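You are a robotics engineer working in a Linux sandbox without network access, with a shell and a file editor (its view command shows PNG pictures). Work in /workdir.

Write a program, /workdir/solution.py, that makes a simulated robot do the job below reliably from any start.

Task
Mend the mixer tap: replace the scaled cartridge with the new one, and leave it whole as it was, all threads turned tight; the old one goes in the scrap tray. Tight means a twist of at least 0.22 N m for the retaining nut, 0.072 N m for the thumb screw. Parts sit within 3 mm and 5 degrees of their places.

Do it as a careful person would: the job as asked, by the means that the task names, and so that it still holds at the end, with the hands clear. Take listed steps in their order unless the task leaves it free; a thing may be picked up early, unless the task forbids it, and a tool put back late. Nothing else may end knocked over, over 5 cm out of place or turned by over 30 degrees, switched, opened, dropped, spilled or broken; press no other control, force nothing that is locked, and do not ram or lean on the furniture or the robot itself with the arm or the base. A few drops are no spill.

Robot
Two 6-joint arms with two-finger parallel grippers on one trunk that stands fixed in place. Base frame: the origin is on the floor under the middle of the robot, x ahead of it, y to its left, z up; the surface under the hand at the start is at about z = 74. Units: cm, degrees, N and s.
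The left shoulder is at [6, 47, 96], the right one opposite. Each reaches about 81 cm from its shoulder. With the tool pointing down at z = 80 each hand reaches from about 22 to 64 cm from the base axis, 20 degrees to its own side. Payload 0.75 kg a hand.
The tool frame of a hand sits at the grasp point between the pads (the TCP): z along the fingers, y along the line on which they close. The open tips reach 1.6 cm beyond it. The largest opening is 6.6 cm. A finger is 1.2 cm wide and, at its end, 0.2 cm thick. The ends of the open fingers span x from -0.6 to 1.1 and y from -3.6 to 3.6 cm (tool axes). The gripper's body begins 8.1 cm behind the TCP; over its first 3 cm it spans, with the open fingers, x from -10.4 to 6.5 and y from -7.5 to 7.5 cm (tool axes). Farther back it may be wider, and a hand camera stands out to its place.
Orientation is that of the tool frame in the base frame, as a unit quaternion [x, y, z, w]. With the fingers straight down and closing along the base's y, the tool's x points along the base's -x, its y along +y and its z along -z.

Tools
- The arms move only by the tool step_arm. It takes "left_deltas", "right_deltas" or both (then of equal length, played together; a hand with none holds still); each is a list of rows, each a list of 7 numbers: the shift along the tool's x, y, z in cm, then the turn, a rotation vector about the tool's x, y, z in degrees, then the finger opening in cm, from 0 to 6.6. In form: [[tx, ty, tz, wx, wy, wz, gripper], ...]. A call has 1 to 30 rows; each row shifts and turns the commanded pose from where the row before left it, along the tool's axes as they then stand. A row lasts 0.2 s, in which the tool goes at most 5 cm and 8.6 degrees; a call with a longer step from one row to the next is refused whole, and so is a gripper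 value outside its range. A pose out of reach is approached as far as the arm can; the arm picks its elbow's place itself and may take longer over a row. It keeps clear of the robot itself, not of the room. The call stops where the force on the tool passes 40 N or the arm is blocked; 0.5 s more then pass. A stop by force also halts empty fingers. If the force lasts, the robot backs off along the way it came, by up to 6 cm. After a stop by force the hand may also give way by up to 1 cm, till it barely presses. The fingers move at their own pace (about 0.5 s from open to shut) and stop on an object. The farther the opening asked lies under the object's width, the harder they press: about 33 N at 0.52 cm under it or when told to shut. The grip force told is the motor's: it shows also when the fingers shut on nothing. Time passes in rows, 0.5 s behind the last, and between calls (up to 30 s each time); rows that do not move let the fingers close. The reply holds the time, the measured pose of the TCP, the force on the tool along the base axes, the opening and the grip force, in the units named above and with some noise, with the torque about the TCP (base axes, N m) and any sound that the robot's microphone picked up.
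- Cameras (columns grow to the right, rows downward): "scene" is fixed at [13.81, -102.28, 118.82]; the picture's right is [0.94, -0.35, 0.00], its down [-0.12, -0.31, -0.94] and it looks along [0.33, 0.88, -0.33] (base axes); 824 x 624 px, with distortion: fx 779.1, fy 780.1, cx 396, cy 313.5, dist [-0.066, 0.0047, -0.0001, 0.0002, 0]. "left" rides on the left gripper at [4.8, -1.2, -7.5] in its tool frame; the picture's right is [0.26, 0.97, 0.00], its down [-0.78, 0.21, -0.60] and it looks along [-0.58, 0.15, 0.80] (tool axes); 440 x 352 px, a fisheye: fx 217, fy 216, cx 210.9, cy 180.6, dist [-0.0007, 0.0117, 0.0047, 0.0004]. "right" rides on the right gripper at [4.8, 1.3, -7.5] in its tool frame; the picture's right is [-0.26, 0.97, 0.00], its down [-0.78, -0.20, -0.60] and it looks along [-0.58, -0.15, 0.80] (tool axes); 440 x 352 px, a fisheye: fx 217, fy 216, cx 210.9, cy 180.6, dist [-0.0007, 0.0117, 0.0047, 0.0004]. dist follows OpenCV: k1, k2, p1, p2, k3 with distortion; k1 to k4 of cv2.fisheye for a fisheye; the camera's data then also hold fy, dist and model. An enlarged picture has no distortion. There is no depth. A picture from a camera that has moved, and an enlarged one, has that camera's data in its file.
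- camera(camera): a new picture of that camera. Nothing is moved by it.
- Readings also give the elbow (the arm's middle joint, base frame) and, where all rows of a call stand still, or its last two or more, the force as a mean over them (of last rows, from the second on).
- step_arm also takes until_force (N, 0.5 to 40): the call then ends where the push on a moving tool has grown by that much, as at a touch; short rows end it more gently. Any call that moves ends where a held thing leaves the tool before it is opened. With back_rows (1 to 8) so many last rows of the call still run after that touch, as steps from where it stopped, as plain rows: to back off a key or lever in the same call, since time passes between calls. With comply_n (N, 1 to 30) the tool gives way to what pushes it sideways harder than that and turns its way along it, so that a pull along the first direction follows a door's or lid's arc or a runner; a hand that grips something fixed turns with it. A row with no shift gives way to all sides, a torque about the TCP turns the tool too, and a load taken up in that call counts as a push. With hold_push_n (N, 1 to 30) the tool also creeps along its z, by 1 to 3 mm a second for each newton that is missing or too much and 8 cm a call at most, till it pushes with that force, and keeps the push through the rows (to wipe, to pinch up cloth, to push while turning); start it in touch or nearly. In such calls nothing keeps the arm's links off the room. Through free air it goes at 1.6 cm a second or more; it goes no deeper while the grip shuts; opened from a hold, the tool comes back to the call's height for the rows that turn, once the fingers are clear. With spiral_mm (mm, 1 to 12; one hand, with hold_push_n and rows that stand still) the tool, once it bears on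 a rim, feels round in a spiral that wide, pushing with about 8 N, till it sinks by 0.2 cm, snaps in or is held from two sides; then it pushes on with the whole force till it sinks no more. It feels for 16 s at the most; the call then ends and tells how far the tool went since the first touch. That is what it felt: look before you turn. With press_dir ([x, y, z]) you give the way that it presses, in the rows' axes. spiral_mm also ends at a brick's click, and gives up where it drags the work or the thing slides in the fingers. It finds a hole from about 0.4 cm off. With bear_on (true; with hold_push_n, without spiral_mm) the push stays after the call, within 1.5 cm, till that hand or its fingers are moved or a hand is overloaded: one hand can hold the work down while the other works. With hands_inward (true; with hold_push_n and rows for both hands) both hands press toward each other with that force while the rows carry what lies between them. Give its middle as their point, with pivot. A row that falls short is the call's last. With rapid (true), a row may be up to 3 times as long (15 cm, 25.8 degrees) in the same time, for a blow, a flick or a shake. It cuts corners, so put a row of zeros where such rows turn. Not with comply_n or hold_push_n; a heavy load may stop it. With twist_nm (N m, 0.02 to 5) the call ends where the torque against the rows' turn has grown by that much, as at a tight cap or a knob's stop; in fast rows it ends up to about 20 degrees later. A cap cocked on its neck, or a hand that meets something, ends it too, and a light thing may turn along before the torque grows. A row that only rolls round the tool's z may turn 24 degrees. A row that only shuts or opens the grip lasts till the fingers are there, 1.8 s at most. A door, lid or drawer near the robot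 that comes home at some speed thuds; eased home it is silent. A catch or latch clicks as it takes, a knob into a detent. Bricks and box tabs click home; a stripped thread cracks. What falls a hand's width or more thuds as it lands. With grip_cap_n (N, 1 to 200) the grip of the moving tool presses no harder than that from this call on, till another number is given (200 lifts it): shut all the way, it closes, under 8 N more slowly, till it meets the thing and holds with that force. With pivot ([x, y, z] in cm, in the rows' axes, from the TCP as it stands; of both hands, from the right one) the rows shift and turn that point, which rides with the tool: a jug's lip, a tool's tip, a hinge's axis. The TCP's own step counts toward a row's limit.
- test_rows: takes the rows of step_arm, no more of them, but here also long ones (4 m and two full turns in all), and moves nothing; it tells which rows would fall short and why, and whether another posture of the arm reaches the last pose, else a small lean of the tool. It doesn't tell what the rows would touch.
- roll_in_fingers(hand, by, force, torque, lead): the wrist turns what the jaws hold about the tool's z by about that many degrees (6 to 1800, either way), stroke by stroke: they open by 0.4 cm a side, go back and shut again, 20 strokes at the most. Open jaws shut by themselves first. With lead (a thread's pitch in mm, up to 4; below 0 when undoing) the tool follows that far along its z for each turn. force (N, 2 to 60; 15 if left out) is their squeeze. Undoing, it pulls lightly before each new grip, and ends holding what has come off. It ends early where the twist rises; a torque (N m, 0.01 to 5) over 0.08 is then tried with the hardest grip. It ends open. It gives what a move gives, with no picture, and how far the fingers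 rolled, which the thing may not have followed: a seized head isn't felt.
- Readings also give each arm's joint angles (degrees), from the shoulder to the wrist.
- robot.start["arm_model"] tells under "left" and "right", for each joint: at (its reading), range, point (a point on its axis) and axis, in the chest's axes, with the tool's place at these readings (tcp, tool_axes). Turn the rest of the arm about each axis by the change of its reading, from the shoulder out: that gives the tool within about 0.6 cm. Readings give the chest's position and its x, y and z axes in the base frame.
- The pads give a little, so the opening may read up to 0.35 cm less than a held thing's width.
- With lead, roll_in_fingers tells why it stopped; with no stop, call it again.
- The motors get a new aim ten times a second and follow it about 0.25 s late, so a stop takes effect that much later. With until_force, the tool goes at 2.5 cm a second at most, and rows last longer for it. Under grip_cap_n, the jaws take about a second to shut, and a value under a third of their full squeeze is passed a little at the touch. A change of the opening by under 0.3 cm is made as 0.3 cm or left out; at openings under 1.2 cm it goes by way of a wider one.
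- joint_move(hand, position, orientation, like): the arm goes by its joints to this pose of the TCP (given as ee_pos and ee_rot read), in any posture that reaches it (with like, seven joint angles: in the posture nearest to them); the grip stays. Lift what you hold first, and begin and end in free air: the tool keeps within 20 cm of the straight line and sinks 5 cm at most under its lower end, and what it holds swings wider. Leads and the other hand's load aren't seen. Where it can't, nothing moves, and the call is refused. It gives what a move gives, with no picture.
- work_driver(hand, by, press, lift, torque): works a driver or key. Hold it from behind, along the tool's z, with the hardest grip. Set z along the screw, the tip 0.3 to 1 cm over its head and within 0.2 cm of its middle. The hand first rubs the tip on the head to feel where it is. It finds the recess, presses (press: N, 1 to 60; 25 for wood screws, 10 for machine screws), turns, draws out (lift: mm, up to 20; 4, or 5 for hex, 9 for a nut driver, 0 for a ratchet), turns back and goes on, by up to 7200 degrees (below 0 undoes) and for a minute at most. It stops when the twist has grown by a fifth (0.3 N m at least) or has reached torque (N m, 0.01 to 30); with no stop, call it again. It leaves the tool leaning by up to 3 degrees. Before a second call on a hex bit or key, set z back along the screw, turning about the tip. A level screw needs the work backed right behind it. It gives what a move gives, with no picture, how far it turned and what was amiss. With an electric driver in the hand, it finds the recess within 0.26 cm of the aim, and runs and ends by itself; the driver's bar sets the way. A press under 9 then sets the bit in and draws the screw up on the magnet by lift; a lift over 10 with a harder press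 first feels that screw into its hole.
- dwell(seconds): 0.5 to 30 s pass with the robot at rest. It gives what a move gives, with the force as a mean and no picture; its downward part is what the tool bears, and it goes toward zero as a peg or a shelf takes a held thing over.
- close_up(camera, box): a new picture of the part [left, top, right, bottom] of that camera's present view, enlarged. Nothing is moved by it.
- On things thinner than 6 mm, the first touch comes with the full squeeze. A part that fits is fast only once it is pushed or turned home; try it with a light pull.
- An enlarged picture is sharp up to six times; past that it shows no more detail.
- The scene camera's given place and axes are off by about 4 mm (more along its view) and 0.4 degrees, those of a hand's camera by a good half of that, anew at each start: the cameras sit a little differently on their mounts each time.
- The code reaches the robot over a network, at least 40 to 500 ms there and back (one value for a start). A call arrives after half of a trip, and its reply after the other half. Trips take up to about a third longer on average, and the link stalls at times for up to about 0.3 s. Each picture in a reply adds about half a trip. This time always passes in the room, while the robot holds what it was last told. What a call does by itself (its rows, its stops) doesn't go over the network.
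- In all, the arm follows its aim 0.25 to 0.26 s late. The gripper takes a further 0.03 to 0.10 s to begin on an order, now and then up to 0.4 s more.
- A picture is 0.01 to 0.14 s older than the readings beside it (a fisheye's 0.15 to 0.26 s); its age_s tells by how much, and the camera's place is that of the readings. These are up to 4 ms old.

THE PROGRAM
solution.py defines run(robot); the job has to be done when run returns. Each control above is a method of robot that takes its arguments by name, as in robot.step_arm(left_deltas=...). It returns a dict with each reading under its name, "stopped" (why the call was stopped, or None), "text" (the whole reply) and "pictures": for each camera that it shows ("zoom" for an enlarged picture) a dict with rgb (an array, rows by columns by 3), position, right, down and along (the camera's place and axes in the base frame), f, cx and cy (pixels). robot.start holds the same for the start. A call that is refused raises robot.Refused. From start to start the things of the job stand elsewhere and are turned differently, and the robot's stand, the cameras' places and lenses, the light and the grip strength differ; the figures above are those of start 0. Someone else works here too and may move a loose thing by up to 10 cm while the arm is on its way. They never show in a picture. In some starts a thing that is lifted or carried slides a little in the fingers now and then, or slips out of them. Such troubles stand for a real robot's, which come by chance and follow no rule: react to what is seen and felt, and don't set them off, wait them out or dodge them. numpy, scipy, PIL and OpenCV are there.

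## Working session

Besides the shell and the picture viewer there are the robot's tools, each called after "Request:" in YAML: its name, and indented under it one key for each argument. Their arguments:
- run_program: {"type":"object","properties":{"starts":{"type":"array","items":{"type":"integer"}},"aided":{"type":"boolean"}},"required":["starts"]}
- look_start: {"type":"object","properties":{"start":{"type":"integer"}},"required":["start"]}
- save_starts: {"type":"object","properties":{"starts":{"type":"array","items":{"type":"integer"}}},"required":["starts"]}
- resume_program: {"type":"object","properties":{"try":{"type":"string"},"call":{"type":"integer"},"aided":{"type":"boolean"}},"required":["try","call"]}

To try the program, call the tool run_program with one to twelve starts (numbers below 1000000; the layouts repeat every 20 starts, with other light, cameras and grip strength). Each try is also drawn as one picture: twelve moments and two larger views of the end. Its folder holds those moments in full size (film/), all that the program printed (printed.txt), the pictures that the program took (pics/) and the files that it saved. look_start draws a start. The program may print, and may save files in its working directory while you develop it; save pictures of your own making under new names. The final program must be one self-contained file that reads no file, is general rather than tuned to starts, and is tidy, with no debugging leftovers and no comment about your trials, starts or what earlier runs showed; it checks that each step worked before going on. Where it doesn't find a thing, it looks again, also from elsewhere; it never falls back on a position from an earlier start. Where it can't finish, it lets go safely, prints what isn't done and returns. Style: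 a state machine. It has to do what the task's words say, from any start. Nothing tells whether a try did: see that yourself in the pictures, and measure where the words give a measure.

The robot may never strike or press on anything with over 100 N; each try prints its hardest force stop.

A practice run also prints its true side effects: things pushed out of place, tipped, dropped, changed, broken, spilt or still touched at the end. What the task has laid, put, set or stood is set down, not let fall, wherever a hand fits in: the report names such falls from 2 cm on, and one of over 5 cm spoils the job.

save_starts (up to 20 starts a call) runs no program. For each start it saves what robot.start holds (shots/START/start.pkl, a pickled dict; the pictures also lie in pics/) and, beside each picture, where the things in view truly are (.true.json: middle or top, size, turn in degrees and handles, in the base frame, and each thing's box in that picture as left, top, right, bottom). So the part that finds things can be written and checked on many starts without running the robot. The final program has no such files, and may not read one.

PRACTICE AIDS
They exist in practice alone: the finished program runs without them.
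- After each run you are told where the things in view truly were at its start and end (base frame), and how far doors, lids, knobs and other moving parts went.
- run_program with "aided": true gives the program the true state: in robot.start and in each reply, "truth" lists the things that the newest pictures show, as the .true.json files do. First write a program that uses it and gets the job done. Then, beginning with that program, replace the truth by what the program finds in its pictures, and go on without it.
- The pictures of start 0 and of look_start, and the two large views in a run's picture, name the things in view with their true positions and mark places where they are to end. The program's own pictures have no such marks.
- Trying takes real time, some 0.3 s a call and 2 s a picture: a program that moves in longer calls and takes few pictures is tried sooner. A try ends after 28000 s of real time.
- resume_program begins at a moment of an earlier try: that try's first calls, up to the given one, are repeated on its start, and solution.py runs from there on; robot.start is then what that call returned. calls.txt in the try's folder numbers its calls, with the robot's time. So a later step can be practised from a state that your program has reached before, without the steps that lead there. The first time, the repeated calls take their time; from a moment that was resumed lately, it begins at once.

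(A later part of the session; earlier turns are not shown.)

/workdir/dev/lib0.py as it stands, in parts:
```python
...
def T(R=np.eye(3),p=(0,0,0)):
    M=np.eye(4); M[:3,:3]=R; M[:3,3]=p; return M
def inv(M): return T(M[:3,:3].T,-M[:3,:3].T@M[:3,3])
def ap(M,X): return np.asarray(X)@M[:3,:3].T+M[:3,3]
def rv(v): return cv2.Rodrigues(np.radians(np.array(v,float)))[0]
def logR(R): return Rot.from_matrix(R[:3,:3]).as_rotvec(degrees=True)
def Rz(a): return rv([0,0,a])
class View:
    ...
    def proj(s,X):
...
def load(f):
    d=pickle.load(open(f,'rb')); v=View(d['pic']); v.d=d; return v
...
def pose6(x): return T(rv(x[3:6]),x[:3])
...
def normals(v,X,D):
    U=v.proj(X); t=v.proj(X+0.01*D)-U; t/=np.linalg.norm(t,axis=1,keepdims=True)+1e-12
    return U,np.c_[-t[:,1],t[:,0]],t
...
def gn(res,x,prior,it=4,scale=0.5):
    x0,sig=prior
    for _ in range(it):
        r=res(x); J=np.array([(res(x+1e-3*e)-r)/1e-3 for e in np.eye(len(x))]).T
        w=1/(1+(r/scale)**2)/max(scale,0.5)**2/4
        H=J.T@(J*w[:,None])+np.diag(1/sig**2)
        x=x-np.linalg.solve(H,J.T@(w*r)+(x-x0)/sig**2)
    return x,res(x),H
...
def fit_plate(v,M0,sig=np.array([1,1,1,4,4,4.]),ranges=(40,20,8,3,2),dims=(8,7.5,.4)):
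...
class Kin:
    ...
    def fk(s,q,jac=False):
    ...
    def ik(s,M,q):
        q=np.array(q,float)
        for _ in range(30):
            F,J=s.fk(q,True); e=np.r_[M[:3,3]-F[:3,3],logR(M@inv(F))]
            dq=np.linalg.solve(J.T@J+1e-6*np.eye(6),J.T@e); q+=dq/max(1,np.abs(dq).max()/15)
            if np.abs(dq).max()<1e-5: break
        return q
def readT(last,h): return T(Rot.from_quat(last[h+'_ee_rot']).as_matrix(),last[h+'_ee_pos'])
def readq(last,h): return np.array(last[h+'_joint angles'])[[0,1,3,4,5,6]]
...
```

View /tmp/m.jpg

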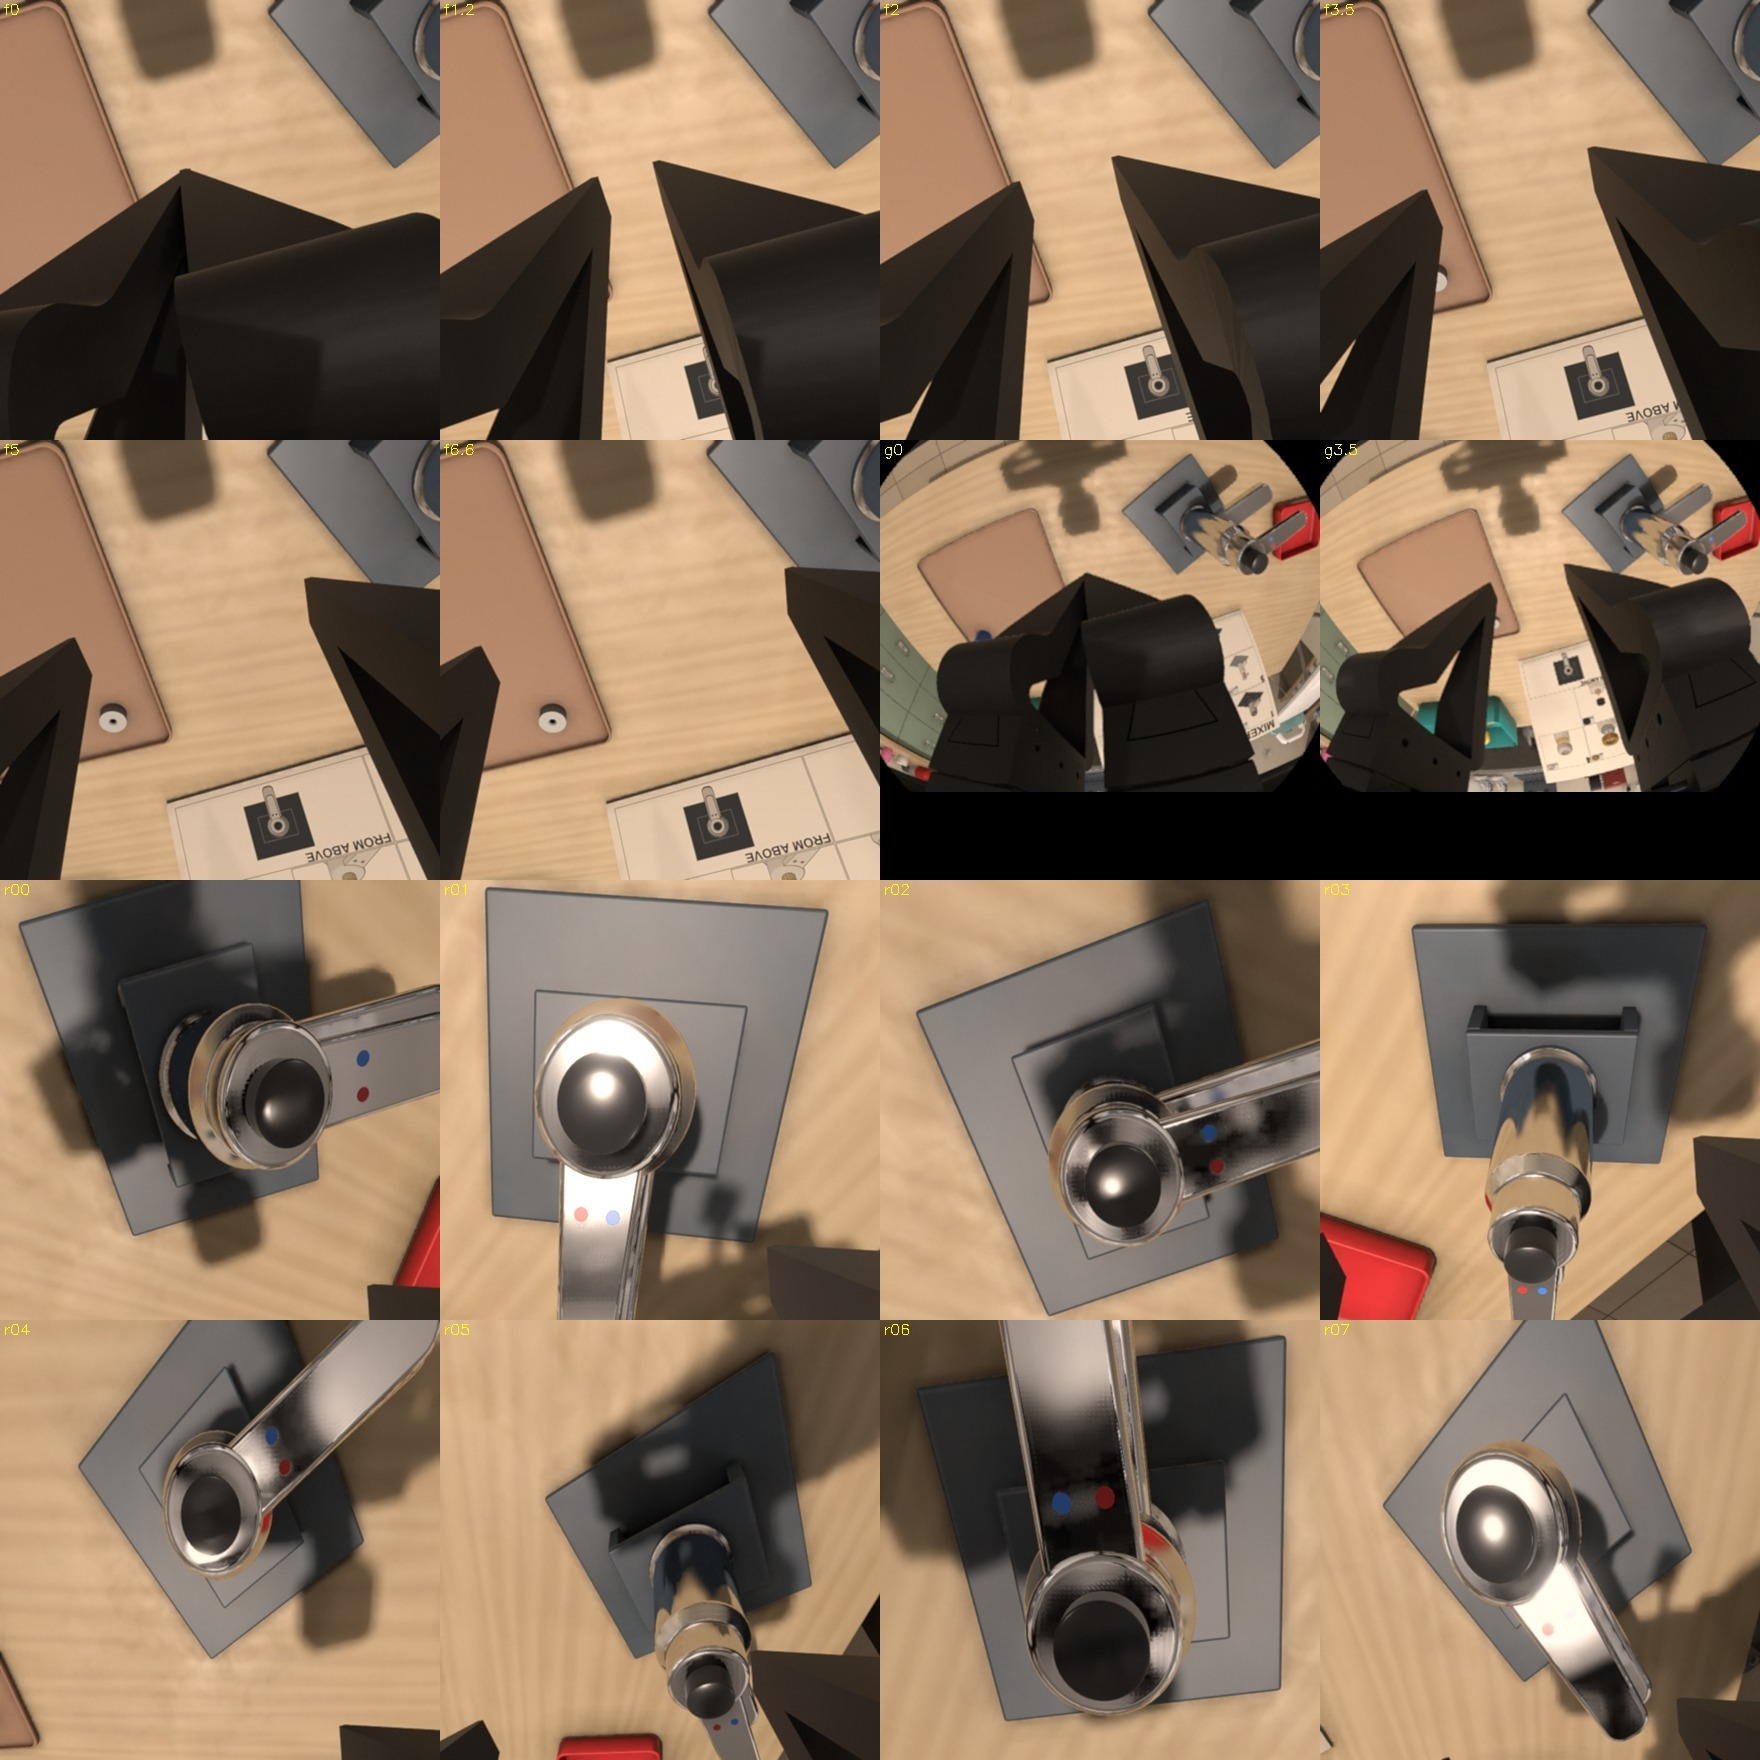

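```bash
cd /workdir; d=runs/004_start0; cat > /tmp/b.py <<E
import sys; sys.path.insert(0,'dev')
from lib0 import *
import matplotlib
E
python3 /tmp/b.py; cat > /tmp/b.py <<E
import sys; sys.path.insert(0,'dev')
from lib0 import *
np.set_printoptions(precision=2)
st=pickle.load(open('$d/start.pkl','rb')); K=Kin(st,'right')
L=pickle.load(open('$d/log.pkl','rb')); q0=readq(L[0][1],'right')
for qc,l in L:
    q=readq(l,'right'); M=readT(l,'right'); C=K.fk(qc); F=K.fk(q)
    print(l['time_s'],qc-q0,q-q0,'cart',M[:3,3]-C[:3,3],logR(M@inv(C)),l['right_force'],'fk',M[:3,3]-F[:3,3])
E
python3 /tmp/b.py
```

```text
8.1 [ 0.01  0.02 -0.02  0.12  0.19  0.05] [0. 0. 0. 0. 0. 0.] cart [0.06 0.01 0.05] [-0.   -0.21  0.08] [-6.5, -6.4, -2.2] fk [-0.02  0.01  0.04]
9.4 [ 0.16  0.17 -0.17  0.27  0.34  0.2 ] [ 0.2  0.  -0.1  0.   0.   0.2] cart [0.08 0.03 0.07] [ 0.16 -0.42  0.09] [-6.6, -6.1, -2.5] fk [-0.02  0.01 -0.03]
10.4 [ 0.31  0.32 -0.32  0.42  0.49  0.35] [ 0.3  0.2 -0.2  0.2  0.1  0.2] cart [0.14 0.01 0.03] [ 0.08 -0.39  0.09] [-5.0, -5.8, -2.6] fk [ 0.02  0.01 -0.01]
11.8 [ 0.46  0.47 -0.47  0.57  0.64  0.5 ] [ 0.5  0.2 -0.2  0.2  0.1  0.4] cart [0.13 0.01 0.05] [ 0.08 -0.6   0.09] [-4.9, -5.2, -1.1] fk [ 0.01  0.03 -0.04]
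12.8 [ 0.61  0.62 -0.62  0.72  0.79  0.65] [ 0.7  0.8 -0.8  0.2  0.7  0.6] cart [ 0.15 -0.02 -0.03] [-0.25 -0.49  0.1 ] [-6.4, -7.1, -2.9] fk [ 0.   -0.02  0.02]
14.2 [ 0.76  0.77 -0.77  0.87  0.94  0.8 ] [ 0.8  0.9 -0.9  0.4  0.8  0.8] cart [0.14 0.02 0.  ] [-0.24 -0.38  0.1 ] [-6.7, -5.9, -2.2] fk [-0.02  0.04  0.05]
15.3 [ 0.91  0.92 -0.92  1.02  1.09  0.95] [ 0.9  1.  -1.2  0.6  1.   0.9] cart [ 0.2  -0.01  0.04] [-0.08 -0.43  0.1 ] [-7.0, -7.7, -2.9] fk [-0.01 -0.   -0.04]
16.7 [ 0.76  0.77 -0.77  0.87  0.94  0.8 ] [ 0.9  1.2 -1.6  0.6  1.3  0.9] cart [0.07 0.2  0.06] [-0.08 -0.22  0.1 ] [-6.6, -6.7, -2.6] fk [-0.05  0.04 -0.01]
17.6 [ 0.61  0.62 -0.62  0.72  0.79  0.65] [ 0.9  1.2 -1.6  0.6  1.3  0.9] cart [-0.05  0.33  0.02] [-0.09 -0.01  0.09] [-1.8, -0.9, 0.0] fk [-0.05  0.04 -0.01]
19.1 [ 0.46  0.47 -0.47  0.57  0.64  0.5 ] [ 0.8  1.2 -1.2  0.4  0.5  0.8] cart [ 0.12  0.41 -0.23] [-0.01 -0.2  -0.07] [2.6, 2.6, 1.1] fk [ 0.02 -0.01  0.  ]
20.1 [ 0.31  0.32 -0.32  0.42  0.49  0.35] [ 0.6  1.2 -1.2  0.4  0.7  0.6] cart [ 0.07  0.37 -0.26] [-0.17  0.17 -0.07] [-1.4, -2.5, -1.3] fk [ 0.02 -0.01  0.02]
21.4 [ 0.16  0.17 -0.17  0.27  0.34  0.2 ] [ 0.5  1.2 -1.   0.2  0.2  0.5] cart [ 0.05  0.51 -0.41] [-0.09 -0.02  0.01] [4.4, 5.8, 2.6] fk [-0.06  0.03  0.03]
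22.4 [ 0.01  0.02 -0.02  0.12  0.19  0.05] [ 0.3  1.2 -1.   0.2  0.3  0.2] cart [ 0.12  0.48 -0.43] [-0.08  0.19  0.08] [3.6, 3.9, 0.8] fk [0.03 0.01 0.05]
23.8 [-0.14 -0.13  0.13 -0.03  0.04 -0.1 ] [ 0.1  1.1 -0.5  0.1 -0.1  0.1] cart [ 0.05  0.43 -0.75] [-0.33  0.49  0.08] [7.8, 6.4, 1.8] fk [-0.03  0.   -0.04]
24.9 [-0.29 -0.28  0.28 -0.18 -0.11 -0.25] [-0.2  1.1 -0.5  0.1 -0.1 -0.2] cart [ 0.1   0.41 -0.79] [-0.32  0.7   0.08] [5.0, 5.9, 0.2] fk [-0.05  0.03 -0.03]
26.5 [-0.44 -0.43  0.43 -0.33 -0.26 -0.4 ] [-0.2  1.   0.1 -0.5 -0.5 -0.3] cart [ 0.1   0.33 -1.01] [-0.72  0.5   0.07] [7.3, 7.9, 1.3] fk [-0.01  0.03  0.01]
27.5 [-0.59 -0.58  0.58 -0.48 -0.41 -0.55] [-0.5  1.   0.1 -0.5 -0.5 -0.5] cart [ 0.15  0.32 -1.03] [-0.72  0.71  0.07] [7.4, 7.2, 0.8] fk [-0.03  0.06  0.04]
28.9 [-0.74 -0.73  0.73 -0.63 -0.56 -0.7 ] [-0.5  0.9  0.1 -0.5 -0.5 -0.5] cart [ 0.07  0.42 -1.06] [-0.71  0.93  0.06] [3.6, 3.5, -1.1] fk [ 0.02  0.02 -0.02]
29.9 [-0.89 -0.88  0.88 -0.78 -0.71 -0.85] [-0.6  0.8  0.1 -0.9 -0.6 -0.6] cart [ 0.09  0.44 -1.  ] [-0.78  0.57  0.05] [7.9, 7.5, 1.0] fk [-0.03  0.04  0.  ]
31.2 [-1.04 -1.03  1.03 -0.93 -0.86 -1.  ] [-0.8  0.7  0.1 -0.9 -0.6 -0.7] cart [ 0.09  0.44 -1.01] [-0.77  0.78 -0.04] [5.2, 6.0, 0.1] fk [-0.03  0.03 -0.04]
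32.2 [-1.19 -1.18  1.18 -1.08 -1.01 -1.15] [-0.9  0.6  0.1 -1.2 -0.6 -0.9] cart [ 0.12  0.42 -0.94] [-0.84  0.75  0.04] [6.5, 7.2, 0.2] fk [-0.01  0.01 -0.02]
33.6 [-1.34 -1.33  1.33 -1.23 -1.16 -1.3 ] [-0.9  0.5  0.2 -1.3 -0.7 -0.9] cart [ 0.1   0.53 -0.95] [-0.67  0.8  -0.05] [6.6, 6.4, 0.1] fk [ 0.06  0.01 -0.01]
34.6 [-1.19 -1.18  1.18 -1.08 -1.01 -1.15] [-1.   0.3  0.4 -1.3 -0.8 -0.9] cart [ 0.12  0.34 -0.83] [-0.68  0.59 -0.04] [8.0, 8.7, 2.1] fk [-0.05  0.06 -0.  ]
35.9 [-1.04 -1.03  1.03 -0.93 -0.86 -1.  ] [-1.   0.3  0.4 -1.1 -0.8 -0.9] cart [ 0.18  0.25 -0.78] [-0.52  0.38 -0.11] [7.0, 6.5, 1.6] fk [-0.06  0.06  0.01]
36.9 [-0.89 -0.88  0.88 -0.78 -0.71 -0.85] [-1.   0.2  0.4 -1.  -0.8 -0.9] cart [ 0.29  0.11 -0.72] [-0.53  0.17 -0.11] [6.3, 4.9, 1.5] fk [-0.03  0.04 -0.07]
38.3 [-0.74 -0.73  0.73 -0.63 -0.56 -0.7 ] [-0.8  0.2  0.4 -1.  -0.7 -0.7] cart [ 0.28  0.04 -0.62] [-0.62  0.03 -0.1 ] [1.9, -0.2, -1.8] fk [-0.01  0.01 -0.01]
39.3 [-0.59 -0.58  0.58 -0.48 -0.41 -0.55] [-0.6  0.2  0.4 -1.  -0.6 -0.5] cart [ 0.24  0.01 -0.56] [-0.71 -0.1  -0.02] [-1.6, -1.5, -2.5] fk [-0.03  0.02 -0.  ]
40.7 [-0.44 -0.43  0.43 -0.33 -0.26 -0.4 ] [-0.5  0.2  0.1 -0.6 -0.1 -0.4] cart [ 0.17 -0.03 -0.38] [-0.48  0.26 -0.09] [-3.5, -3.5, -2.3] fk [-0.01  0.   -0.03]
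41.7 [-0.29 -0.28  0.28 -0.18 -0.11 -0.25] [-0.4  0.2  0.  -0.5 -0.1 -0.4] cart [ 0.21 -0.04 -0.28] [-0.4  -0.03  0.08] [-3.8, -3.1, -3.4] fk [-0.03  0.01 -0.02]
43.1 [-0.14 -0.13  0.13 -0.03  0.04 -0.1 ] [-0.1  0.2  0.  -0.5 -0.1 -0.2] cart [ 0.19 -0.02 -0.19] [-0.4  -0.24  0.08] [-4.8, -4.1, -3.4] fk [ 0.02 -0.01  0.02]
44.1 [ 0.01  0.02 -0.02  0.12  0.19  0.05] [-0.1  0.2 -0.1 -0.1 -0.1 -0.2] cart [ 0.21 -0.02 -0.14] [-0.16 -0.21  0.08] [-4.1, -5.2, -1.8] fk [-0.01  0.01 -0.03]
45.5 [ 0.16  0.17 -0.17  0.27  0.34  0.2 ] [ 0.1  0.2 -0.1 -0.1 -0.1  0. ] cart [ 0.2  -0.03 -0.07] [-0.   -0.42  0.25] [-2.3, -3.7, -2.0] fk [-0.02  0.01 -0.  ]
46.4 [ 0.31  0.32 -0.32  0.42  0.49  0.35] [ 0.2  0.4 -0.5  0.2  0.3  0.1] cart [ 0.19 -0.02  0.04] [-0.   -0.31  0.25] [-6.0, -7.0, -3.0] fk [-0.03  0.01  0.02]
47.8 [ 0.46  0.47 -0.47  0.57  0.64  0.5 ] [ 0.5  0.4 -0.5  0.2  0.3  0.3] cart [0.17 0.01 0.1 ] [-0.   -0.52  0.25] [-5.4, -5.7, -1.9] fk [ 0.01 -0.01  0.03]
48.9 [ 0.61  0.62 -0.62  0.72  0.79  0.65] [ 0.5  0.5 -0.5  0.4  0.3  0.4] cart [ 0.18 -0.02  0.04] [ 0.16 -0.57  0.25] [-6.0, -6.3, -2.6] fk [-0.04  0.04 -0.  ]
50.2 [ 0.76  0.77 -0.77  0.87  0.94  0.8 ] [ 0.7  0.7 -0.7  0.6  0.5  0.6] cart [0.2  0.03 0.03] [ 0.08 -0.54  0.26] [-6.7, -7.0, -3.1] fk [0.01 0.04 0.01]
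51.2 [ 0.91  0.92 -0.92  1.02  1.09  0.95] [ 0.8  0.9 -0.9  0.8  0.7  0.7] cart [ 0.2  -0.    0.05] [ 0.17 -0.51  0.26] [-7.3, -7.4, -3.5] fk [-0.01  0.03  0.04]
52.6 [ 1.06  1.07 -1.07  1.17  1.24  1.1 ] [ 1.1  1.3 -1.6  0.8  1.4  1. ] cart [0.16 0.04 0.05] [-0.23 -0.32  0.26] [-6.9, -7.3, -3.5] fk [-0.01  0.   -0.02]
53.6 [ 0.91  0.92 -0.92  1.02  1.09  0.95] [ 1.1  1.3 -1.6  0.8  0.9  1. ] cart [0.16 0.29 0.01] [ 0.09 -0.43  0.26] [3.8, 3.1, 2.3] fk [-0.01 -0.01 -0.02]
55.0 [ 0.76  0.77 -0.77  0.87  0.94  0.8 ] [ 1.1  1.3 -1.6  0.8  0.9  1. ] cart [ 0.04  0.42 -0.05] [ 0.08 -0.22  0.26] [-0.4, -1.9, -0.6] fk [-0.01 -0.01 -0.03]
55.9 [ 0.61  0.62 -0.62  0.72  0.79  0.65] [ 0.9  1.3 -1.6  0.8  0.9  0.9] cart [ 0.03  0.47 -0.09] [ 0.08 -0.01  0.09] [-0.4, -1.3, 1.6] fk [-0.03  0.03 -0.03]
57.4 [ 0.46  0.47 -0.47  0.57  0.64  0.5 ] [ 0.8  1.3 -1.5  0.4  0.8  0.7] cart [ 0.06  0.46 -0.21] [-0.09 -0.12  0.25] [3.8, 4.4, 2.2] fk [-0.04  0.04 -0.05]
58.3 [ 0.31  0.32 -0.32  0.42  0.49  0.35] [ 0.5  1.3 -1.5  0.4  0.8  0.5] cart [ 0.14  0.4  -0.24] [-0.09  0.09  0.09] [2.2, 2.7, 0.9] fk [-0.02  0.03 -0.03]
59.7 [ 0.16  0.17 -0.17  0.27  0.34  0.2 ] [ 0.4  1.3 -0.9  0.2  0.2  0.3] cart [ 0.14  0.42 -0.56] [-0.17  0.06  0.25] [6.1, 6.7, 2.7] fk [-0.01  0.02  0.02]
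60.7 [ 0.01  0.02 -0.02  0.12  0.19  0.05] [ 0.3  1.3 -0.8  0.2  0.2  0.2] cart [ 0.11  0.44 -0.62] [-0.25  0.35  0.09] [4.6, 4.7, 0.1] fk [ 0.04 -0.    0.05]
62.1 [-0.14 -0.13  0.13 -0.03  0.04 -0.1 ] [ 0.2  1.3 -0.8  0.   0.2  0.1] cart [ 0.05  0.49 -0.65] [-0.33  0.49  0.08] [4.9, 5.1, 0.2] fk [-0.01  0.02  0.07]
67.5 [ 0.41 -1.05 -1.71 -1.96  1.29  1.55] [ 0.5  0.2 -2.2 -1.9  1.2  1.4] cart [ 0.16  0.34 -0.82] [-0.35  0.49  0.39] [2.2, 4.0, -1.4] fk [ 0.01  0.05 -0.03]
72.9 [ 0.29  0.79  0.31  1.71  1.3  -2.09] [ 0.3  1.5  0.   1.6  1.2 -2.2] cart [ 0.14  0.15 -0.38] [-0.23  0.08  0.06] [-1.5, -1.4, -1.1] fk [-0.01  0.03  0.06]
78.2 [ 1.29 -2.    1.05 -1.33  1.49  0.07] [ 1.4 -0.9  0.4 -1.4  1.5  0. ] cart [ 0.15  0.28 -0.61] [-0.51  0.39  0.27] [2.2, 3.1, -0.5] fk [-0.03  0.   -0.04]
83.6 [-0.94 -0.44 -1.76 -1.53  0.72  0.49] [-0.8  0.2 -2.2 -1.6  0.6  0.4] cart [ 0.14  0.25 -0.27] [-0.05 -0.05  0.18] [2.8, 3.6, 1.5] fk [0.02 0.01 0.03]
89.0 [ 0.32 -0.6   2.12  1.89  0.78  0.5 ] [0.4 0.  1.7 1.7 0.6 0.3] cart [ 0.11  0.22 -0.26] [-0.1  -0.21  0.28] [1.8, 2.5, 1.1] fk [-0.07  0.05  0.03]
94.4 [ 0.61 -0.57 -1.33  0.86  0.14 -0.86] [ 0.7  0.  -1.6  0.7 -0.3 -0.9] cart [ 0.19  0.22 -0.41] [-0.11 -0.13  0.19] [1.2, 1.6, 0.5] fk [-0.01 -0.   -0.07]
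99.8 [-0.2   1.43  1.87 -0.6   0.32 -0.81] [-0.1  1.9  1.6 -0.7  0.1 -0.8] cart [ 0.06  0.19 -0.31] [-0.12 -0.01  0.13] [2.1, 1.8, 0.4] fk [-0.05  0.02 -0.05]
105.2 [ 0.24 -0.78 -0.3   1.53 -1.06  0.39] [ 0.3 -0.3 -0.6  1.5 -1.1  0.4] cart [ 0.1   0.19 -0.2 ] [-0.04 -0.03  0.07] [-2.5, -2.2, -1.0] fk [0.01 0.04 0.05]
110.6 [-1.81  1.2   1.28 -1.07  1.54 -1.86] [-1.7  1.9  1.1 -1.2  1.1 -2. ] cart [ 0.12  0.22 -0.51] [-0.11  0.03  0.36] [1.9, 2.1, -0.9] fk [-0.03  0.02 -0.01]
116.0 [-0.8  -1.53 -0.07  1.16 -1.04 -1.89] [-0.7 -0.7 -0.4  0.9 -1.  -1.9] cart [ 0.11  0.14 -0.54] [-0.58  0.34  0.1 ] [-1.9, -0.6, -1.5] fk [-0.02  0.02 -0.01]
121.3 [-0.52 -1.34 -1.51  0.29 -0.77  0.59] [-0.4 -0.6 -1.8  0.1 -1.2  0.7] cart [ 0.17  0.27 -0.45] [-0.1  -0.11  0.01] [3.1, 2.8, 0.7] fk [-0.04  0.02  0.01]
126.7 [-1.34  1.64 -0.41 -1.61  0.55  1.61] [-1.2  2.3 -0.3 -1.8  0.2  1.4] cart [ 0.09  0.16 -0.57] [-0.32  0.11  0.35] [3.9, 2.4, 0.4] fk [0.04 0.04 0.05]Traceback (most recent call last):
  File "/tmp/b.py", line 3, in <module>
    import matplotlib
ModuleNotFoundError: No module named 'matplotlib'
```

```bash
cd /workdir; d=runs/004_start0; cat > dev/ba1.py <<E
import sys,glob; sys.path.insert(0,'dev')
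from lib0 import *
from scipy.optimize import least_squares
st=pickle.load(open('$d/start.pkl','rb')); K=Kin(st,'right')
W=T(Rz(-146),[40.1,-12.6,74]); E=rv([3.6,-1.6,3.7])
def dot(v,u,red,rad):
    x0,y0=(u-4*rad).astype(int); x1,y1=(u+4*rad).astype(int)
    if x0<0 or y0<0 or x1>439 or y1>439: return None
    im=v.im[y0:y1,x0:x1]
    s=im[...,0]-(im[...,1]+im[...,2])/2 if red else im[...,2]-(im[...,0]+im[...,1])/2
    s=cv2.GaussianBlur(s,(0,0),.8); m=s.max(); bg=np.median(s)
    if m-bg<25: return None
    n,lab=cv2.connectedComponents((s>bg+(m-bg)*.35).astype(np.uint8)); k=lab.flat[s.argmax()]
    w=np.clip((s-bg)/(m-bg)-.3,0,.4)*(lab==k)
    if not .5<(lab==k).sum()/(np.pi*rad*rad)<2.5: return None
    yy,xx=np.mgrid[y0:y1,x0:x1]
    return np.array([(w*xx).sum(),(w*yy).sum()])/w.sum()
D0=np.array([[.45,-3.3,17.45],[-.45,-3.3,17.45]])
obs=[]
for f in sorted(glob.glob('$d/[jr][0-9]*.pkl')):
    v=load(f); tool=readT(v.d['last'],'right')
    C=T(E@tool[:3,:3],tool[:3,3]+[-.4,.9,0])@inv(tool)@v.T
    M,r,Q,H,Xo=fit_plate(v,inv(C)@W,sig=np.array([.3,.3,.3,1,1,1]))
    Dn=np.where((np.abs(np.abs(Xo[:,:1])-8)<1e-6),[0,1,0],[1,0,0])
    U,N,_=normals(v,ap(M,Xo),Dn@M[:3,:3].T)
    Xd=ap(M,D0); ds=[dot(v,v.proj(Xd[i]),i==1,.2*v.f[0]/Xd[i,2]) for i in range(2)]
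    print(f[-7:],len(r),np.median(np.abs(r)).round(3),[None if a is None else (a-v.proj(x)).round(1) for a,x in zip(ds,Xd)])
    v.im=None; v.d['pic']=None
    obs.append(dict(n=f[-7:-4],v=v,M=M,Q=Q,N=N,X=Xo,ds=ds))
pickle.dump(obs,open('/tmp/obs.pkl','wb'))
E
python3 dev/ba1.py
```

```text
j00.pkl 171 0.057 [array([-2.5, -6. ]), array([-4.1, -4.4])]
j02.pkl 168 0.058 [array([-2.6, -6.1]), array([-4.4, -4.4])]
j04.pkl 170 0.06 [array([-2.4, -6. ]), array([-4.4, -4.6])]
j06.pkl 165 0.052 [array([-2.6, -5.7]), array([-4.9, -4.2])]
j08.pkl 170 0.055 [array([-2.7, -6.4]), array([-5. , -4.9])]
j10.pkl 165 0.057 [array([-2.5, -6.1]), array([-4.4, -4.3])]
j12.pkl 169 0.058 [array([-2.7, -6.2]), array([-4.4, -4.4])]
j14.pkl 172 0.061 [array([-2.6, -6.3]), array([-4.2, -4.7])]
j16.pkl 171 0.056 [array([-2.8, -6.3]), array([-4.4, -4.5])]
j18.pkl 173 0.063 [array([-2.4, -6.3]), array([-4.2, -4.6])]
j20.pkl 171 0.053 [array([-2.4, -6.4]), array([-4.1, -4.8])]
j22.pkl 175 0.06 [array([-2.7, -6.2]), array([-4.3, -4.7])]
j24.pkl 176 0.064 [array([-2.5, -6.2]), array([-4. , -4.6])]
j26.pkl 171 0.061 [array([-2.7, -6.3]), array([-4.4, -4.5])]
j28.pkl 171 0.056 [array([-2.4, -6.3]), array([-4.2, -4.6])]
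j30.pkl 176 0.056 [array([-2.6, -6.3]), array([-4.2, -4.7])]
j32.pkl 170 0.047 [array([-2.5, -6.1]), array([-4.4, -4.5])]
j34.pkl 173 0.062 [array([-2.3, -6.3]), array([-4.2, -4.7])]
j36.pkl 164 0.057 [array([-2.5, -6. ]), array([-4.7, -4.7])]
j38.pkl 160 0.052 [array([-2.9, -6.5]), array([-5.1, -4.7])]
j40.pkl 165 0.059 [array([-2.5, -6.4]), array([-4.8, -4.7])]
j42.pkl 167 0.063 [array([-2.7, -6.3]), array([-4.6, -4.6])]
j44.pkl 166 0.058 [array([-3. , -6.1]), array([-4.6, -4.5])]
r00.pkl 155 0.099 [array([-8.1,  1.8]), array([-7.8,  4.9])]
r01.pkl 210 0.045 [array([ 2.4, -9.9]), array([-0.8, -9.5])]
r02.pkl 202 0.068 [array([-5.8,  4.4]), array([-4.9,  7.5])]
r03.pkl 151 0.061 [array([-1.7, -5.6]), array([-3.7, -5.8])]
r04.pkl 166 0.082 [array([-1.6, 11.3]), array([-0.5, 13.3])]
r05.pkl 182 0.118 [array([-1.4, -5.2]), array([-3.2, -4.6])]
r06.pkl 180 0.052 [array([1.6, 9.1]), array([5.5, 8.9])]
r07.pkl 178 0.044 [None, array([-6.4, -4.5])]
r08.pkl 87 0.035 [array([-4.5,  1.2]), array([-3.2,  2.9])]
r09.pkl 145 0.05 [array([ -3. , -10.7]), array([ -4.6, -10.7])]
r10.pkl 179 0.049 [array([-1.5, -5.7]), array([-3.1, -5.2])]
r11.pkl 175 0.044 [array([ 2., -8.]), array([-0.5, -8.3])]
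r12.pkl 155 0.072 [array([-8. ,  0.3]), array([-7.9,  3. ])]
r13.pkl 158 0.046 [array([ 1.2, 12.9]), array([ 3.4, 12.3])]
r14.pkl 156 0.036 [array([14. ,  6.6]), array([14.8,  2.9])]
r15.pkl 45 0.058 [array([-19.9,  22.2]), None]
r16.pkl 183 0.047 [array([-1.3, -6.1]), array([-3.1, -5.9])]
r17.pkl 201 0.043 [array([-1.1, -7.1]), array([-3.5, -6.9])]
r18.pkl 157 0.053 [array([-2.4, -8.3]), array([-4.2, -8. ])]
r19.pkl 202 0.097 [array([-7.9,  3.8]), array([-6.9,  6.9])]
r20.pkl 65 0.05 [array([-4.6, -4.7]), array([-4.2, -2.3])]
r21.pkl 188 0.055 [array([ 2.3, -6.4]), array([ 0.2, -7. ])]
r22.pkl 166 0.064 [array([-7.7, -5.6]), array([-7.9, -1.4])]
r23.pkl 174 0.057 [array([ 0.2, 13. ]), array([ 2.6, 12.8])]
r24.pkl 176 0.042 [array([ -0.3, -10. ]), array([-3.5, -9.5])]
r25.pkl 181 0.046 [array([-0.8, -6.4]), array([-2.9, -6.2])]
r26.pkl 159 0.055 [array([-4. , -6.9]), array([-5.8, -5.2])]
r27.pkl 191 0.054 [array([-3.4,  8.2]), array([-1.1,  9.5])]
r28.pkl 205 0.034 [None, array([-5.1, -5.8])]
r29.pkl 210 0.042 [array([ 2.4, 13.7]), array([ 5.4, 13.6])]
```

```bash
cd /workdir; d=runs/004_start0; cat > dev/ba2.py <<E
import sys,glob; sys.path.insert(0,'dev')
from lib0 import *
from scipy.optimize import least_squares
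st=pickle.load(open('$d/start.pkl','rb')); K=Kin(st,'right')
W=T(Rz(-146),[40.1,-12.6,74])
obs=[o for o in pickle.load(open('/tmp/obs.pkl','rb')) if len(o['Q'])>100 and o['ds'][1] is not None]
def res1(o,x,g):
    M=pose6(x)@o['M']; X=o['X']*[1,g[0]/7.5,1]
    r=[((o['v'].proj(ap(M,X))-o['Q'])*o['N']).sum(1)]
    for i in range(2):
        if o['ds'][i] is not None: r.append(3*(o['v'].proj(ap(M,np.array([g[1]*(1-2*i)+g[4],g[2],g[3]])))-o['ds'][i]))
    return np.concatenate(r)
def solve(g):
    out=[]
    for o in obs:
        o['x']=gn(lambda x:res1(o,x,g),o.get('x',np.zeros(6)),(np.zeros(6),np.ones(6)*10),it=4,scale=.3)[0]
        out.append(res1(o,o['x'],g))
    return np.concatenate(out)
g=np.array([7.5,.45,-3.1,17.45,0])
solve(g)
g,r,H=gn(solve,g,(g,np.ones(5)),it=4,scale=.3); print(g,np.median(np.abs(r)))
for o in obs:
    C=W@inv(pose6(o['x'])@o['M']); v=o['v']; tool=readT(v.d['last'],'right'); o['C']=C
    tt=C@inv(v.T)@tool
    print(o['n'],readq(v.d['last'],'right'),'dtcp',tt[:3,3]-tool[:3,3],'rot',logR(C@inv(v.T)),np.array(v.d['last']['right_force']),(res1(o,o['x'],g)[-4:]/3).round(1))
pickle.dump(obs,open('/tmp/obs2.pkl','wb'))
E
python3 dev/ba2.py
```

```text
[ 7.501  0.492 -3.092 17.38   0.026] 0.05214900105186997
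j00 [ 44.3  25.1  66.2   0.   88.7 -46.2] dtcp [-0.591  0.988  0.   ] rot [ 3.354 -2.151  3.786] [-6.5 -6.4 -2.2] [-0.   0.   0.  -0.1]
j02 [ 44.6  25.3  66.    0.2  88.8 -46. ] dtcp [-0.602  0.989 -0.002] rot [ 3.41  -2.115  3.78 ] [-5.  -5.8 -2.6] [-0.3  0.   0.  -0.1]
j04 [ 45.   25.9  65.4   0.2  89.4 -45.6] dtcp [-0.611  0.993 -0.017] rot [ 3.456 -2.103  3.789] [-6.4 -7.1 -2.9] [-0.4 -0.1  0.   0.1]
j06 [ 45.2  26.1  65.    0.6  89.7 -45.3] dtcp [-0.639  0.977 -0.012] rot [ 3.46  -2.119  3.762] [-7.  -7.7 -2.9] [-0.8 -0.1  0.   0.1]
j08 [ 45.2  26.3  64.6   0.6  90.  -45.3] dtcp [-0.649  1.013 -0.006] rot [ 3.464 -2.123  3.762] [-1.8 -0.9  0. ] [-0.8 -0.   0.   0.1]
j10 [ 44.9  26.3  65.    0.4  89.4 -45.6] dtcp [-0.632  0.993  0.009] rot [ 3.414 -2.111  3.765] [-1.4 -2.5 -1.3] [-0.4  0.1  0.  -0.1]
j12 [ 44.6  26.3  65.2   0.2  89.  -46. ] dtcp [-0.62   1.003 -0.003] rot [ 3.369 -2.12   3.766] [3.6 3.9 0.8] [-0.1  0.   0.  -0.2]
j14 [ 44.1  26.2  65.7   0.1  88.6 -46.4] dtcp [-0.61   1.03   0.024] rot [ 3.346 -2.154  3.779] [5.  5.9 0.2] [-0.  0. -0. -0.]
j16 [ 43.8  26.1  66.3  -0.5  88.2 -46.7] dtcp [-0.612  1.001  0.011] rot [ 3.261 -2.161  3.812] [7.4 7.2 0.8] [ 0.   0.  -0.  -0.2]
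j18 [ 43.7  25.9  66.3  -0.9  88.1 -46.8] dtcp [-0.589  1.012  0.045] rot [ 3.272 -2.145  3.821] [7.9 7.5 1. ] [-0.1  0.   0.  -0.1]
j20 [ 43.4  25.7  66.3  -1.2  88.1 -47.1] dtcp [-0.597  1.015  0.033] rot [ 3.222 -2.19   3.857] [6.5 7.2 0.2] [-0.1  0.1  0.  -0.1]
j22 [ 43.3  25.4  66.6  -1.3  87.9 -47.1] dtcp [-0.599  1.     0.019] rot [ 3.212 -2.195  3.857] [8.  8.7 2.1] [ 0.  0. -0. -0.]
j24 [ 43.3  25.3  66.6  -1.   87.9 -47.1] dtcp [-0.567  1.012  0.044] rot [ 3.238 -2.213  3.853] [6.3 4.9 1.5] [ 0.   0.1 -0.1 -0.1]
j26 [ 43.7  25.3  66.6  -1.   88.1 -46.7] dtcp [-0.589  1.017  0.015] rot [ 3.26  -2.154  3.848] [-1.6 -1.5 -2.5] [-0.1  0.   0.1 -0.3]
j28 [ 43.9  25.3  66.2  -0.5  88.6 -46.6] dtcp [-0.59   1.023  0.016] rot [ 3.312 -2.149  3.836] [-3.8 -3.1 -3.4] [-0.2  0.   0.  -0.1]
j30 [ 44.2  25.3  66.1  -0.1  88.6 -46.4] dtcp [-0.599  1.015  0.019] rot [ 3.351 -2.15   3.783] [-4.1 -5.2 -1.8] [-0.  0.  0. -0.]
j32 [ 44.5  25.5  65.7   0.2  89.  -46.1] dtcp [-0.602  0.99   0.012] rot [ 3.41  -2.125  3.786] [-6. -7. -3.] [-0.3 -0.   0.   0. ]
j34 [ 44.8  25.6  65.7   0.4  89.  -45.8] dtcp [-0.591  0.988 -0.015] rot [ 3.422 -2.124  3.753] [-6.  -6.3 -2.6] [-0.4 -0.   0.   0. ]
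j36 [ 45.1  26.   65.3   0.8  89.4 -45.5] dtcp [-0.629  0.998 -0.028] rot [ 3.449 -2.104  3.758] [-7.3 -7.4 -3.5] [-0.6 -0.1  0.   0.1]
j38 [ 45.4  26.4  64.6   0.8  89.6 -45.2] dtcp [-0.638  1.015  0.015] rot [ 3.474 -2.103  3.765] [3.8 3.1 2.3] [-0.7  0.1  0.  -0.1]
j40 [ 45.2  26.4  64.6   0.8  89.6 -45.3] dtcp [-0.659  1.006 -0.018] rot [ 3.462 -2.1    3.758] [-0.4 -1.3  1.6] [-0.8  0.   0.  -0. ]
j42 [ 44.8  26.4  64.7   0.4  89.5 -45.7] dtcp [-0.629  1.005 -0.002] rot [ 3.421 -2.116  3.771] [2.2 2.7 0.9] [-0.3  0.1  0.  -0.1]
j44 [ 44.6  26.4  65.4   0.2  88.9 -46. ] dtcp [-0.627  0.995  0.009] rot [ 3.395 -2.116  3.776] [4.6 4.7 0.1] [-0.  0.  0. -0.]
r00 [34.4 28.2 58.9 10.2 89.5  2.2] dtcp [-0.372  0.774  0.155] rot [ 3.07  -3.293  3.156] [-2.3 -1.2 -1.4] [ 0.   0.  -0.  -0.3]
r01 [ 51.   23.4  66.5  -7.1  88.5 -87.6] dtcp [-0.822  0.985  0.058] rot [ 3.407 -1.529  4.228] [7.5 7.7 1.6] [-0.3  0.   0.  -0.6]
r02 [ 41.7  39.8  28.4   6.1 116.4  16.2] dtcp [-0.78   0.585 -0.297] rot [ 3.827 -2.239  3.764] [-9.8 -7.8 -4.8] [ 0.1  0.6 -0.1 -0. ]
r03 [  24.7   21.4   65.5   14.    93.  -108.7] dtcp [-0.267  0.641  0.122] rot [ 2.832 -4.004  2.856] [9.2 4.1 2.7] [-0.   1.2  0.2  1.2]
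r04 [ 43.8  47.   19.6  -8.8 115.2  31.2] dtcp [-0.838  0.63   0.243] rot [ 4.139 -2.45   4.415] [8.1 7.6 2.8] [ 0.   0.  -0.1 -0.2]
r05 [ 30.4  21.1  69.3  11.4  85.6 -78.2] dtcp [-0.275  0.626  0.156] rot [ 3.073 -3.653  3.088] [ 3.8  2.1 -2. ] [-0.   1.8  0.3  1.6]
r06 [42.5 29.3 60.5  0.1 92.6 93.7] dtcp [-0.546  0.815 -0.056] rot [ 3.734 -1.994  3.832] [-3.8 -4.5 -0.6] [ 0.   0.1 -0.7 -0. ]
r07 [ 49.9  31.9  57.8  -0.9  91.5 -48.8] dtcp [-0.771  0.95   0.016] rot [ 3.837 -1.684  3.862] [0.4 0.2 1.5] [-0. -0.  0. -0.]
r09 [ 41.5  -5.4 109.8   2.2  58.3 -85.9] dtcp [0.022 0.96  0.488] rot [ 2.428 -2.283  3.278] [6.4 4.9 0.9] [5.3 3.8 5.2 3.8]
r10 [ 35.5   8.2  88.7  10.1  73.9 -77.3] dtcp [-0.289  0.624  0.233] rot [ 3.151 -3.435  2.971] [-5.4 -3.5 -2.5] [0.  2.4 0.2 2.3]
r11 [ 46.   11.4  81.9   1.3  78.5 -95. ] dtcp [-0.622  0.98   0.219] rot [ 3.227 -2.476  3.634] [-2.9 -3.4 -1.3] [-0.  -0.   0.2  0. ]
r12 [27.5 15.1 73.6 10.7 85.1  1.4] dtcp [-0.198  0.72   0.251] rot [ 2.35  -3.727  3.09 ] [-3.9 -2.3 -1.2] [-0.   0.3  0.  -0.1]
r13 [ 36.2  -2.5 100.7   5.9  66.5  92.7] dtcp [-0.166  0.751  0.456] rot [ 2.377 -2.997  3.11 ] [6.6 4.2 1.9] [-2.4 -0.  -2.6  0. ]
r14 [ 49.7  -2.4 104.3 -10.3  57.6 175.4] dtcp [-0.741  0.916  0.443] rot [ 2.631 -2.055  3.985] [-1.8 -2.2 -0.2] [ 0.  -0.  -0.1  0.5]
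r16 [ 37.8  11.   76.6   8.9  87.7 -87.6] dtcp [-0.374  0.624  0.168] rot [ 3.595 -3.015  3.235] [ 4.3  3.2 -0.6] [-0.   2.4  0.2  2.4]
r17 [ 43.   33.4  38.6  -1.8 106.  -82.5] dtcp [-0.757  0.812 -0.012] rot [ 3.302 -2.4    4.165] [-2.3 -1.   0.5] [-0.2 -0.   0.1  0. ]
r18 [ 42.1  -0.2  97.    0.3  74.6 -79.1] dtcp [-0.18   1.164  0.376] rot [ 2.51  -2.093  3.648] [5.6 5.5 1. ] [ 4.1 -0.   4.1  0.1]
r19 [ 35.1  33.4  46.9  11.1 101.6  14.1] dtcp [-0.452  0.747 -0.014] rot [ 3.532 -2.988  3.268] [-9.3 -6.1 -5. ] [ 0.1  0.  -0.  -0.4]
r21 [  37.2   10.3   89.     5.8   71.7 -109.4] dtcp [-0.355  0.762  0.248] rot [ 2.951 -3.138  3.224] [-2.3 -0.5 -1.6] [-0.2  1.7  0.   1.8]
r22 [ 50.9  43.3  37.6  -6.4 106.8 -12.2] dtcp [-0.822  0.838 -0.239] rot [ 3.812 -1.016  4.218] [ -8.  -11.1  -3.7] [ 0.3  0.9 -0.  -0. ]
r23 [26.2  9.  91.9 20.9 70.3 67.3] dtcp [-0.036  0.472  0.328] rot [ 2.116 -4.229  2.219] [7.8 4.3 1.1] [ 0.  -0.1 -0.2  0. ]
r24 [ 48.1  46.6  29.4  -6.9 110.1 -84.8] dtcp [-0.973  0.726 -0.252] rot [ 3.675 -1.504  4.33 ] [-6.3 -7.2 -1.3] [-0.   0.3  0.2 -0. ]
r25 [ 40.9  19.8  78.6   3.4  78.  -82.4] dtcp [-0.474  0.873  0.127] rot [ 3.276 -2.714  3.413] [ 1.2  0.5 -3.2] [-0.   1.3  0.2  1.4]
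r26 [ 47.4  14.8  73.8  -5.8  87.3 -41.7] dtcp [-0.619  1.036  0.072] rot [ 2.99  -1.833  4.17 ] [ 3.1  3.  -2.1] [ 0.   0.   0.4 -0.3]
r27 [ 41.1  26.4  50.4  -3.1 100.8  58.9] dtcp [-0.513  0.765  0.038] rot [ 3.142 -2.143  4.185] [-7.2 -7.7 -4.4] [ 0.   0.1 -0.4 -0.1]
r28 [ 50.   31.   51.1  -3.7 102.4 -58.5] dtcp [-0.739  0.914 -0.095] rot [ 3.816 -1.394  4.147] [2.  1.7 1.6] [-0.  -0.   0.4  0. ]
r29 [31.9 21.7 73.6 15.7 80.7 75.9] dtcp [-0.209  0.545  0.197] rot [ 3.228 -3.542  2.701] [8.5 6.  2.4] [ 0.  -2.5 -0.4 -2.5]
```

```bash
cd /workdir; d=runs/004_start0; cat > dev/ba3.py <<E
import sys,glob; sys.path.insert(0,'dev')
from lib0 import *
from scipy.optimize import least_squares
st=pickle.load(open('$d/start.pkl','rb')); K=Kin(st,'right')
obs=pickle.load(open('/tmp/obs2.pkl','rb'))
obs=[o for o in obs if o['n'][0]=='r' or int(o['n'][1:])%8==0]
mount=np.mean([inv(readT(o['v'].d['last'],'right'))@o['v'].T for o in obs],0); mount=T(Rot.from_matrix(mount[:3,:3]).as_matrix(),mount[:3,3]); print(mount)
def grav(q):
    F,J=K.fk(q,True); return J[2]
for o in obs:
    o['q']=K.ik(o['v'].T@inv(mount),readq(o['v'].d['last'],'right')); o['g']=grav(o['q'])
    eye=inv(pose6(o['x'])@o['M'])[:3,3]; X=o['X']; sx=np.abs(np.abs(X[:,0])-8)<1e-6
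    o['front']=np.where(sx,np.sign(X[:,0])*eye[0]>8,np.sign(X[:,1])*eye[1]>7.5)
def unpack(x): return dict(dq=x[:6],c=x[6:12],mount=x[12:18],tap=x[18:21],g=x[21:27],ecc=x[27:39],base=x[39:42])
def cam(o,P):
    q=o['q']; s=np.radians(q)
    return T(rv([*P['base'][:2],0]),[0,0,P['base'][2]])@K.fk(q+P['dq']+P['c']*o['g']+P['ecc'][:6]*np.sin(s)+P['ecc'][6:]*np.cos(s))@pose6(P['mount'])@mount
def res1(o,P):
    W=T(Rz(-146+P['tap'][2]),[40.1+P['tap'][0],-12.6+P['tap'][1],74]); g=P['g']
    M=inv(cam(o,P))@W; X=o['X']*[1,1,0]+np.where(o['front'],0,.4+g[5])[:,None]*[0,0,1]; X=X*[1+g[4]/8,1+g[4]/7.5,1]
    r=[((o['v'].proj(ap(M,X))-o['Q'])*o['N']).sum(1)[::4]]
    for i in range(2):
        if o['ds'][i] is not None: r.append(2*(o['v'].proj(ap(M,np.array([(.5+g[0])*(1-2*i)+g[3],-3.1+g[1],17.4+g[2]])))-o['ds'][i]))
    return np.concatenate(r)
for name,sig in dict(off=np.r_[[5]*6,[1e-3]*6,[.2]*3,[.3]*3,.1,.1,.5,[.2]*6,[1e-3]*15],sag=np.r_[[5]*6,[5]*6,[.2]*3,[.3]*3,.1,.1,.5,[.2]*6,[1e-3]*15],ecc=np.r_[[5]*6,[5]*6,[.2]*3,[.3]*3,.1,.1,.5,[.2]*6,[2]*12,[1e-3]*3]).items():
    f=lambda x:np.r_[np.concatenate([res1(o,unpack(x)) for o in obs]),x/sig*.3]
    s=least_squares(f,np.zeros(42),loss='soft_l1',max_nfev=25)
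    P=unpack(s.x); print(name,'rms',np.sqrt(np.mean(s.fun**2)),np.median(np.abs(s.fun)))
    for k,v in P.items(): print('  ',k,v)
    print(np.array([np.sqrt(np.mean(res1(o,P)**2)) for o in obs]).round(1))
E
python3 dev/ba3.py
```

```text
[[-0.256 -0.776 -0.577  4.762]
 [ 0.967 -0.205 -0.153  1.255]
 [ 0.    -0.597  0.802 -7.55 ]
 [ 0.     0.     0.     1.   ]]
off rms 2.653007888833808 0.3236331405490068
   dq [ 0.492  0.591 -1.335  1.023 -2.7   -1.591]
   c [ 0.    -0.003  0.001 -0.001  0.    -0.   ]
   mount [-0.03  -0.01  -0.107  0.067  0.01  -1.586]
   tap [ 1.128  0.598 -0.169]
   g [ 0.    -0.067  0.212 -0.072 -0.057  0.577]
   ecc [ 0.001  0.001 -0.004 -0.077 -0.291  0.001 -0.001  0.019  0.     0.    -0.002 -0.007]
   base [ 0.002  0.    -0.001]
[0.2 0.4 0.6 0.4 0.2 0.4 0.7 0.5 2.7 1.7 6.3 1.3 0.3 0.5 0.6 0.5 0.7 0.4 0.7 0.6 0.5 0.6 0.9 0.6 0.9 1.1 0.4 3.  0.5 0.4 0.4 0.9 0.2]
sag rms 3.6531023770363857 0.3766374902520906
   dq [ 0.525  0.349 -0.913  1.003 -2.423 -1.559]
   c [ 0.    -0.508  0.614 -0.569  0.23  -0.   ]
   mount [-0.033 -0.01  -0.154  0.076 -0.024 -1.555]
   tap [ 0.938  0.389 -0.192]
   g [-0.001 -0.078  0.088 -0.185 -0.091  0.563]
   ecc [ 0.001 -0.001 -0.001 -0.001 -0.453  0.002 -0.001  0.007 -0.009  0.004  0.001  0.001]
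   base [ 0.037  0.    -0.001]
[0.2 0.5 0.7 0.4 0.3 0.5 0.5 0.6 2.  1.6 6.2 1.2 0.4 0.6 0.8 0.4 0.6 0.4 0.8 0.8 0.5 0.6 0.9 0.8 0.9 1.1 0.5 3.1 0.5 0.5 0.5 1.1 0.4]
ecc rms 1.3272969755670505 0.32736259553008945
   dq [ 0.224 -0.053 -0.534  0.498 -1.538 -1.678]
   c [ 0.    -0.136  0.349 -0.127  0.214 -0.   ]
   mount [ 0.014  0.001  0.2    0.063  0.001 -1.664]
   tap [0.843 0.368 0.069]
   g [ 0.003 -0.124 -0.138 -0.139  0.007  0.096]
   ecc [ 0.705  0.533  0.057 -0.576 -1.3    0.041 -0.214 -0.178 -0.29   0.507 -0.038  0.059]
   base [0.001 0.    0.005]
[0.3 0.4 0.5 0.5 0.3 0.4 0.4 0.5 1.5 0.9 6.7 0.5 0.4 0.3 0.7 0.3 0.3 0.7 0.5 0.7 0.3 0.4 0.4 0.6 0.5 0.4 0.4 2.3 0.5 0.6 0.6 1.1 0.4]
```

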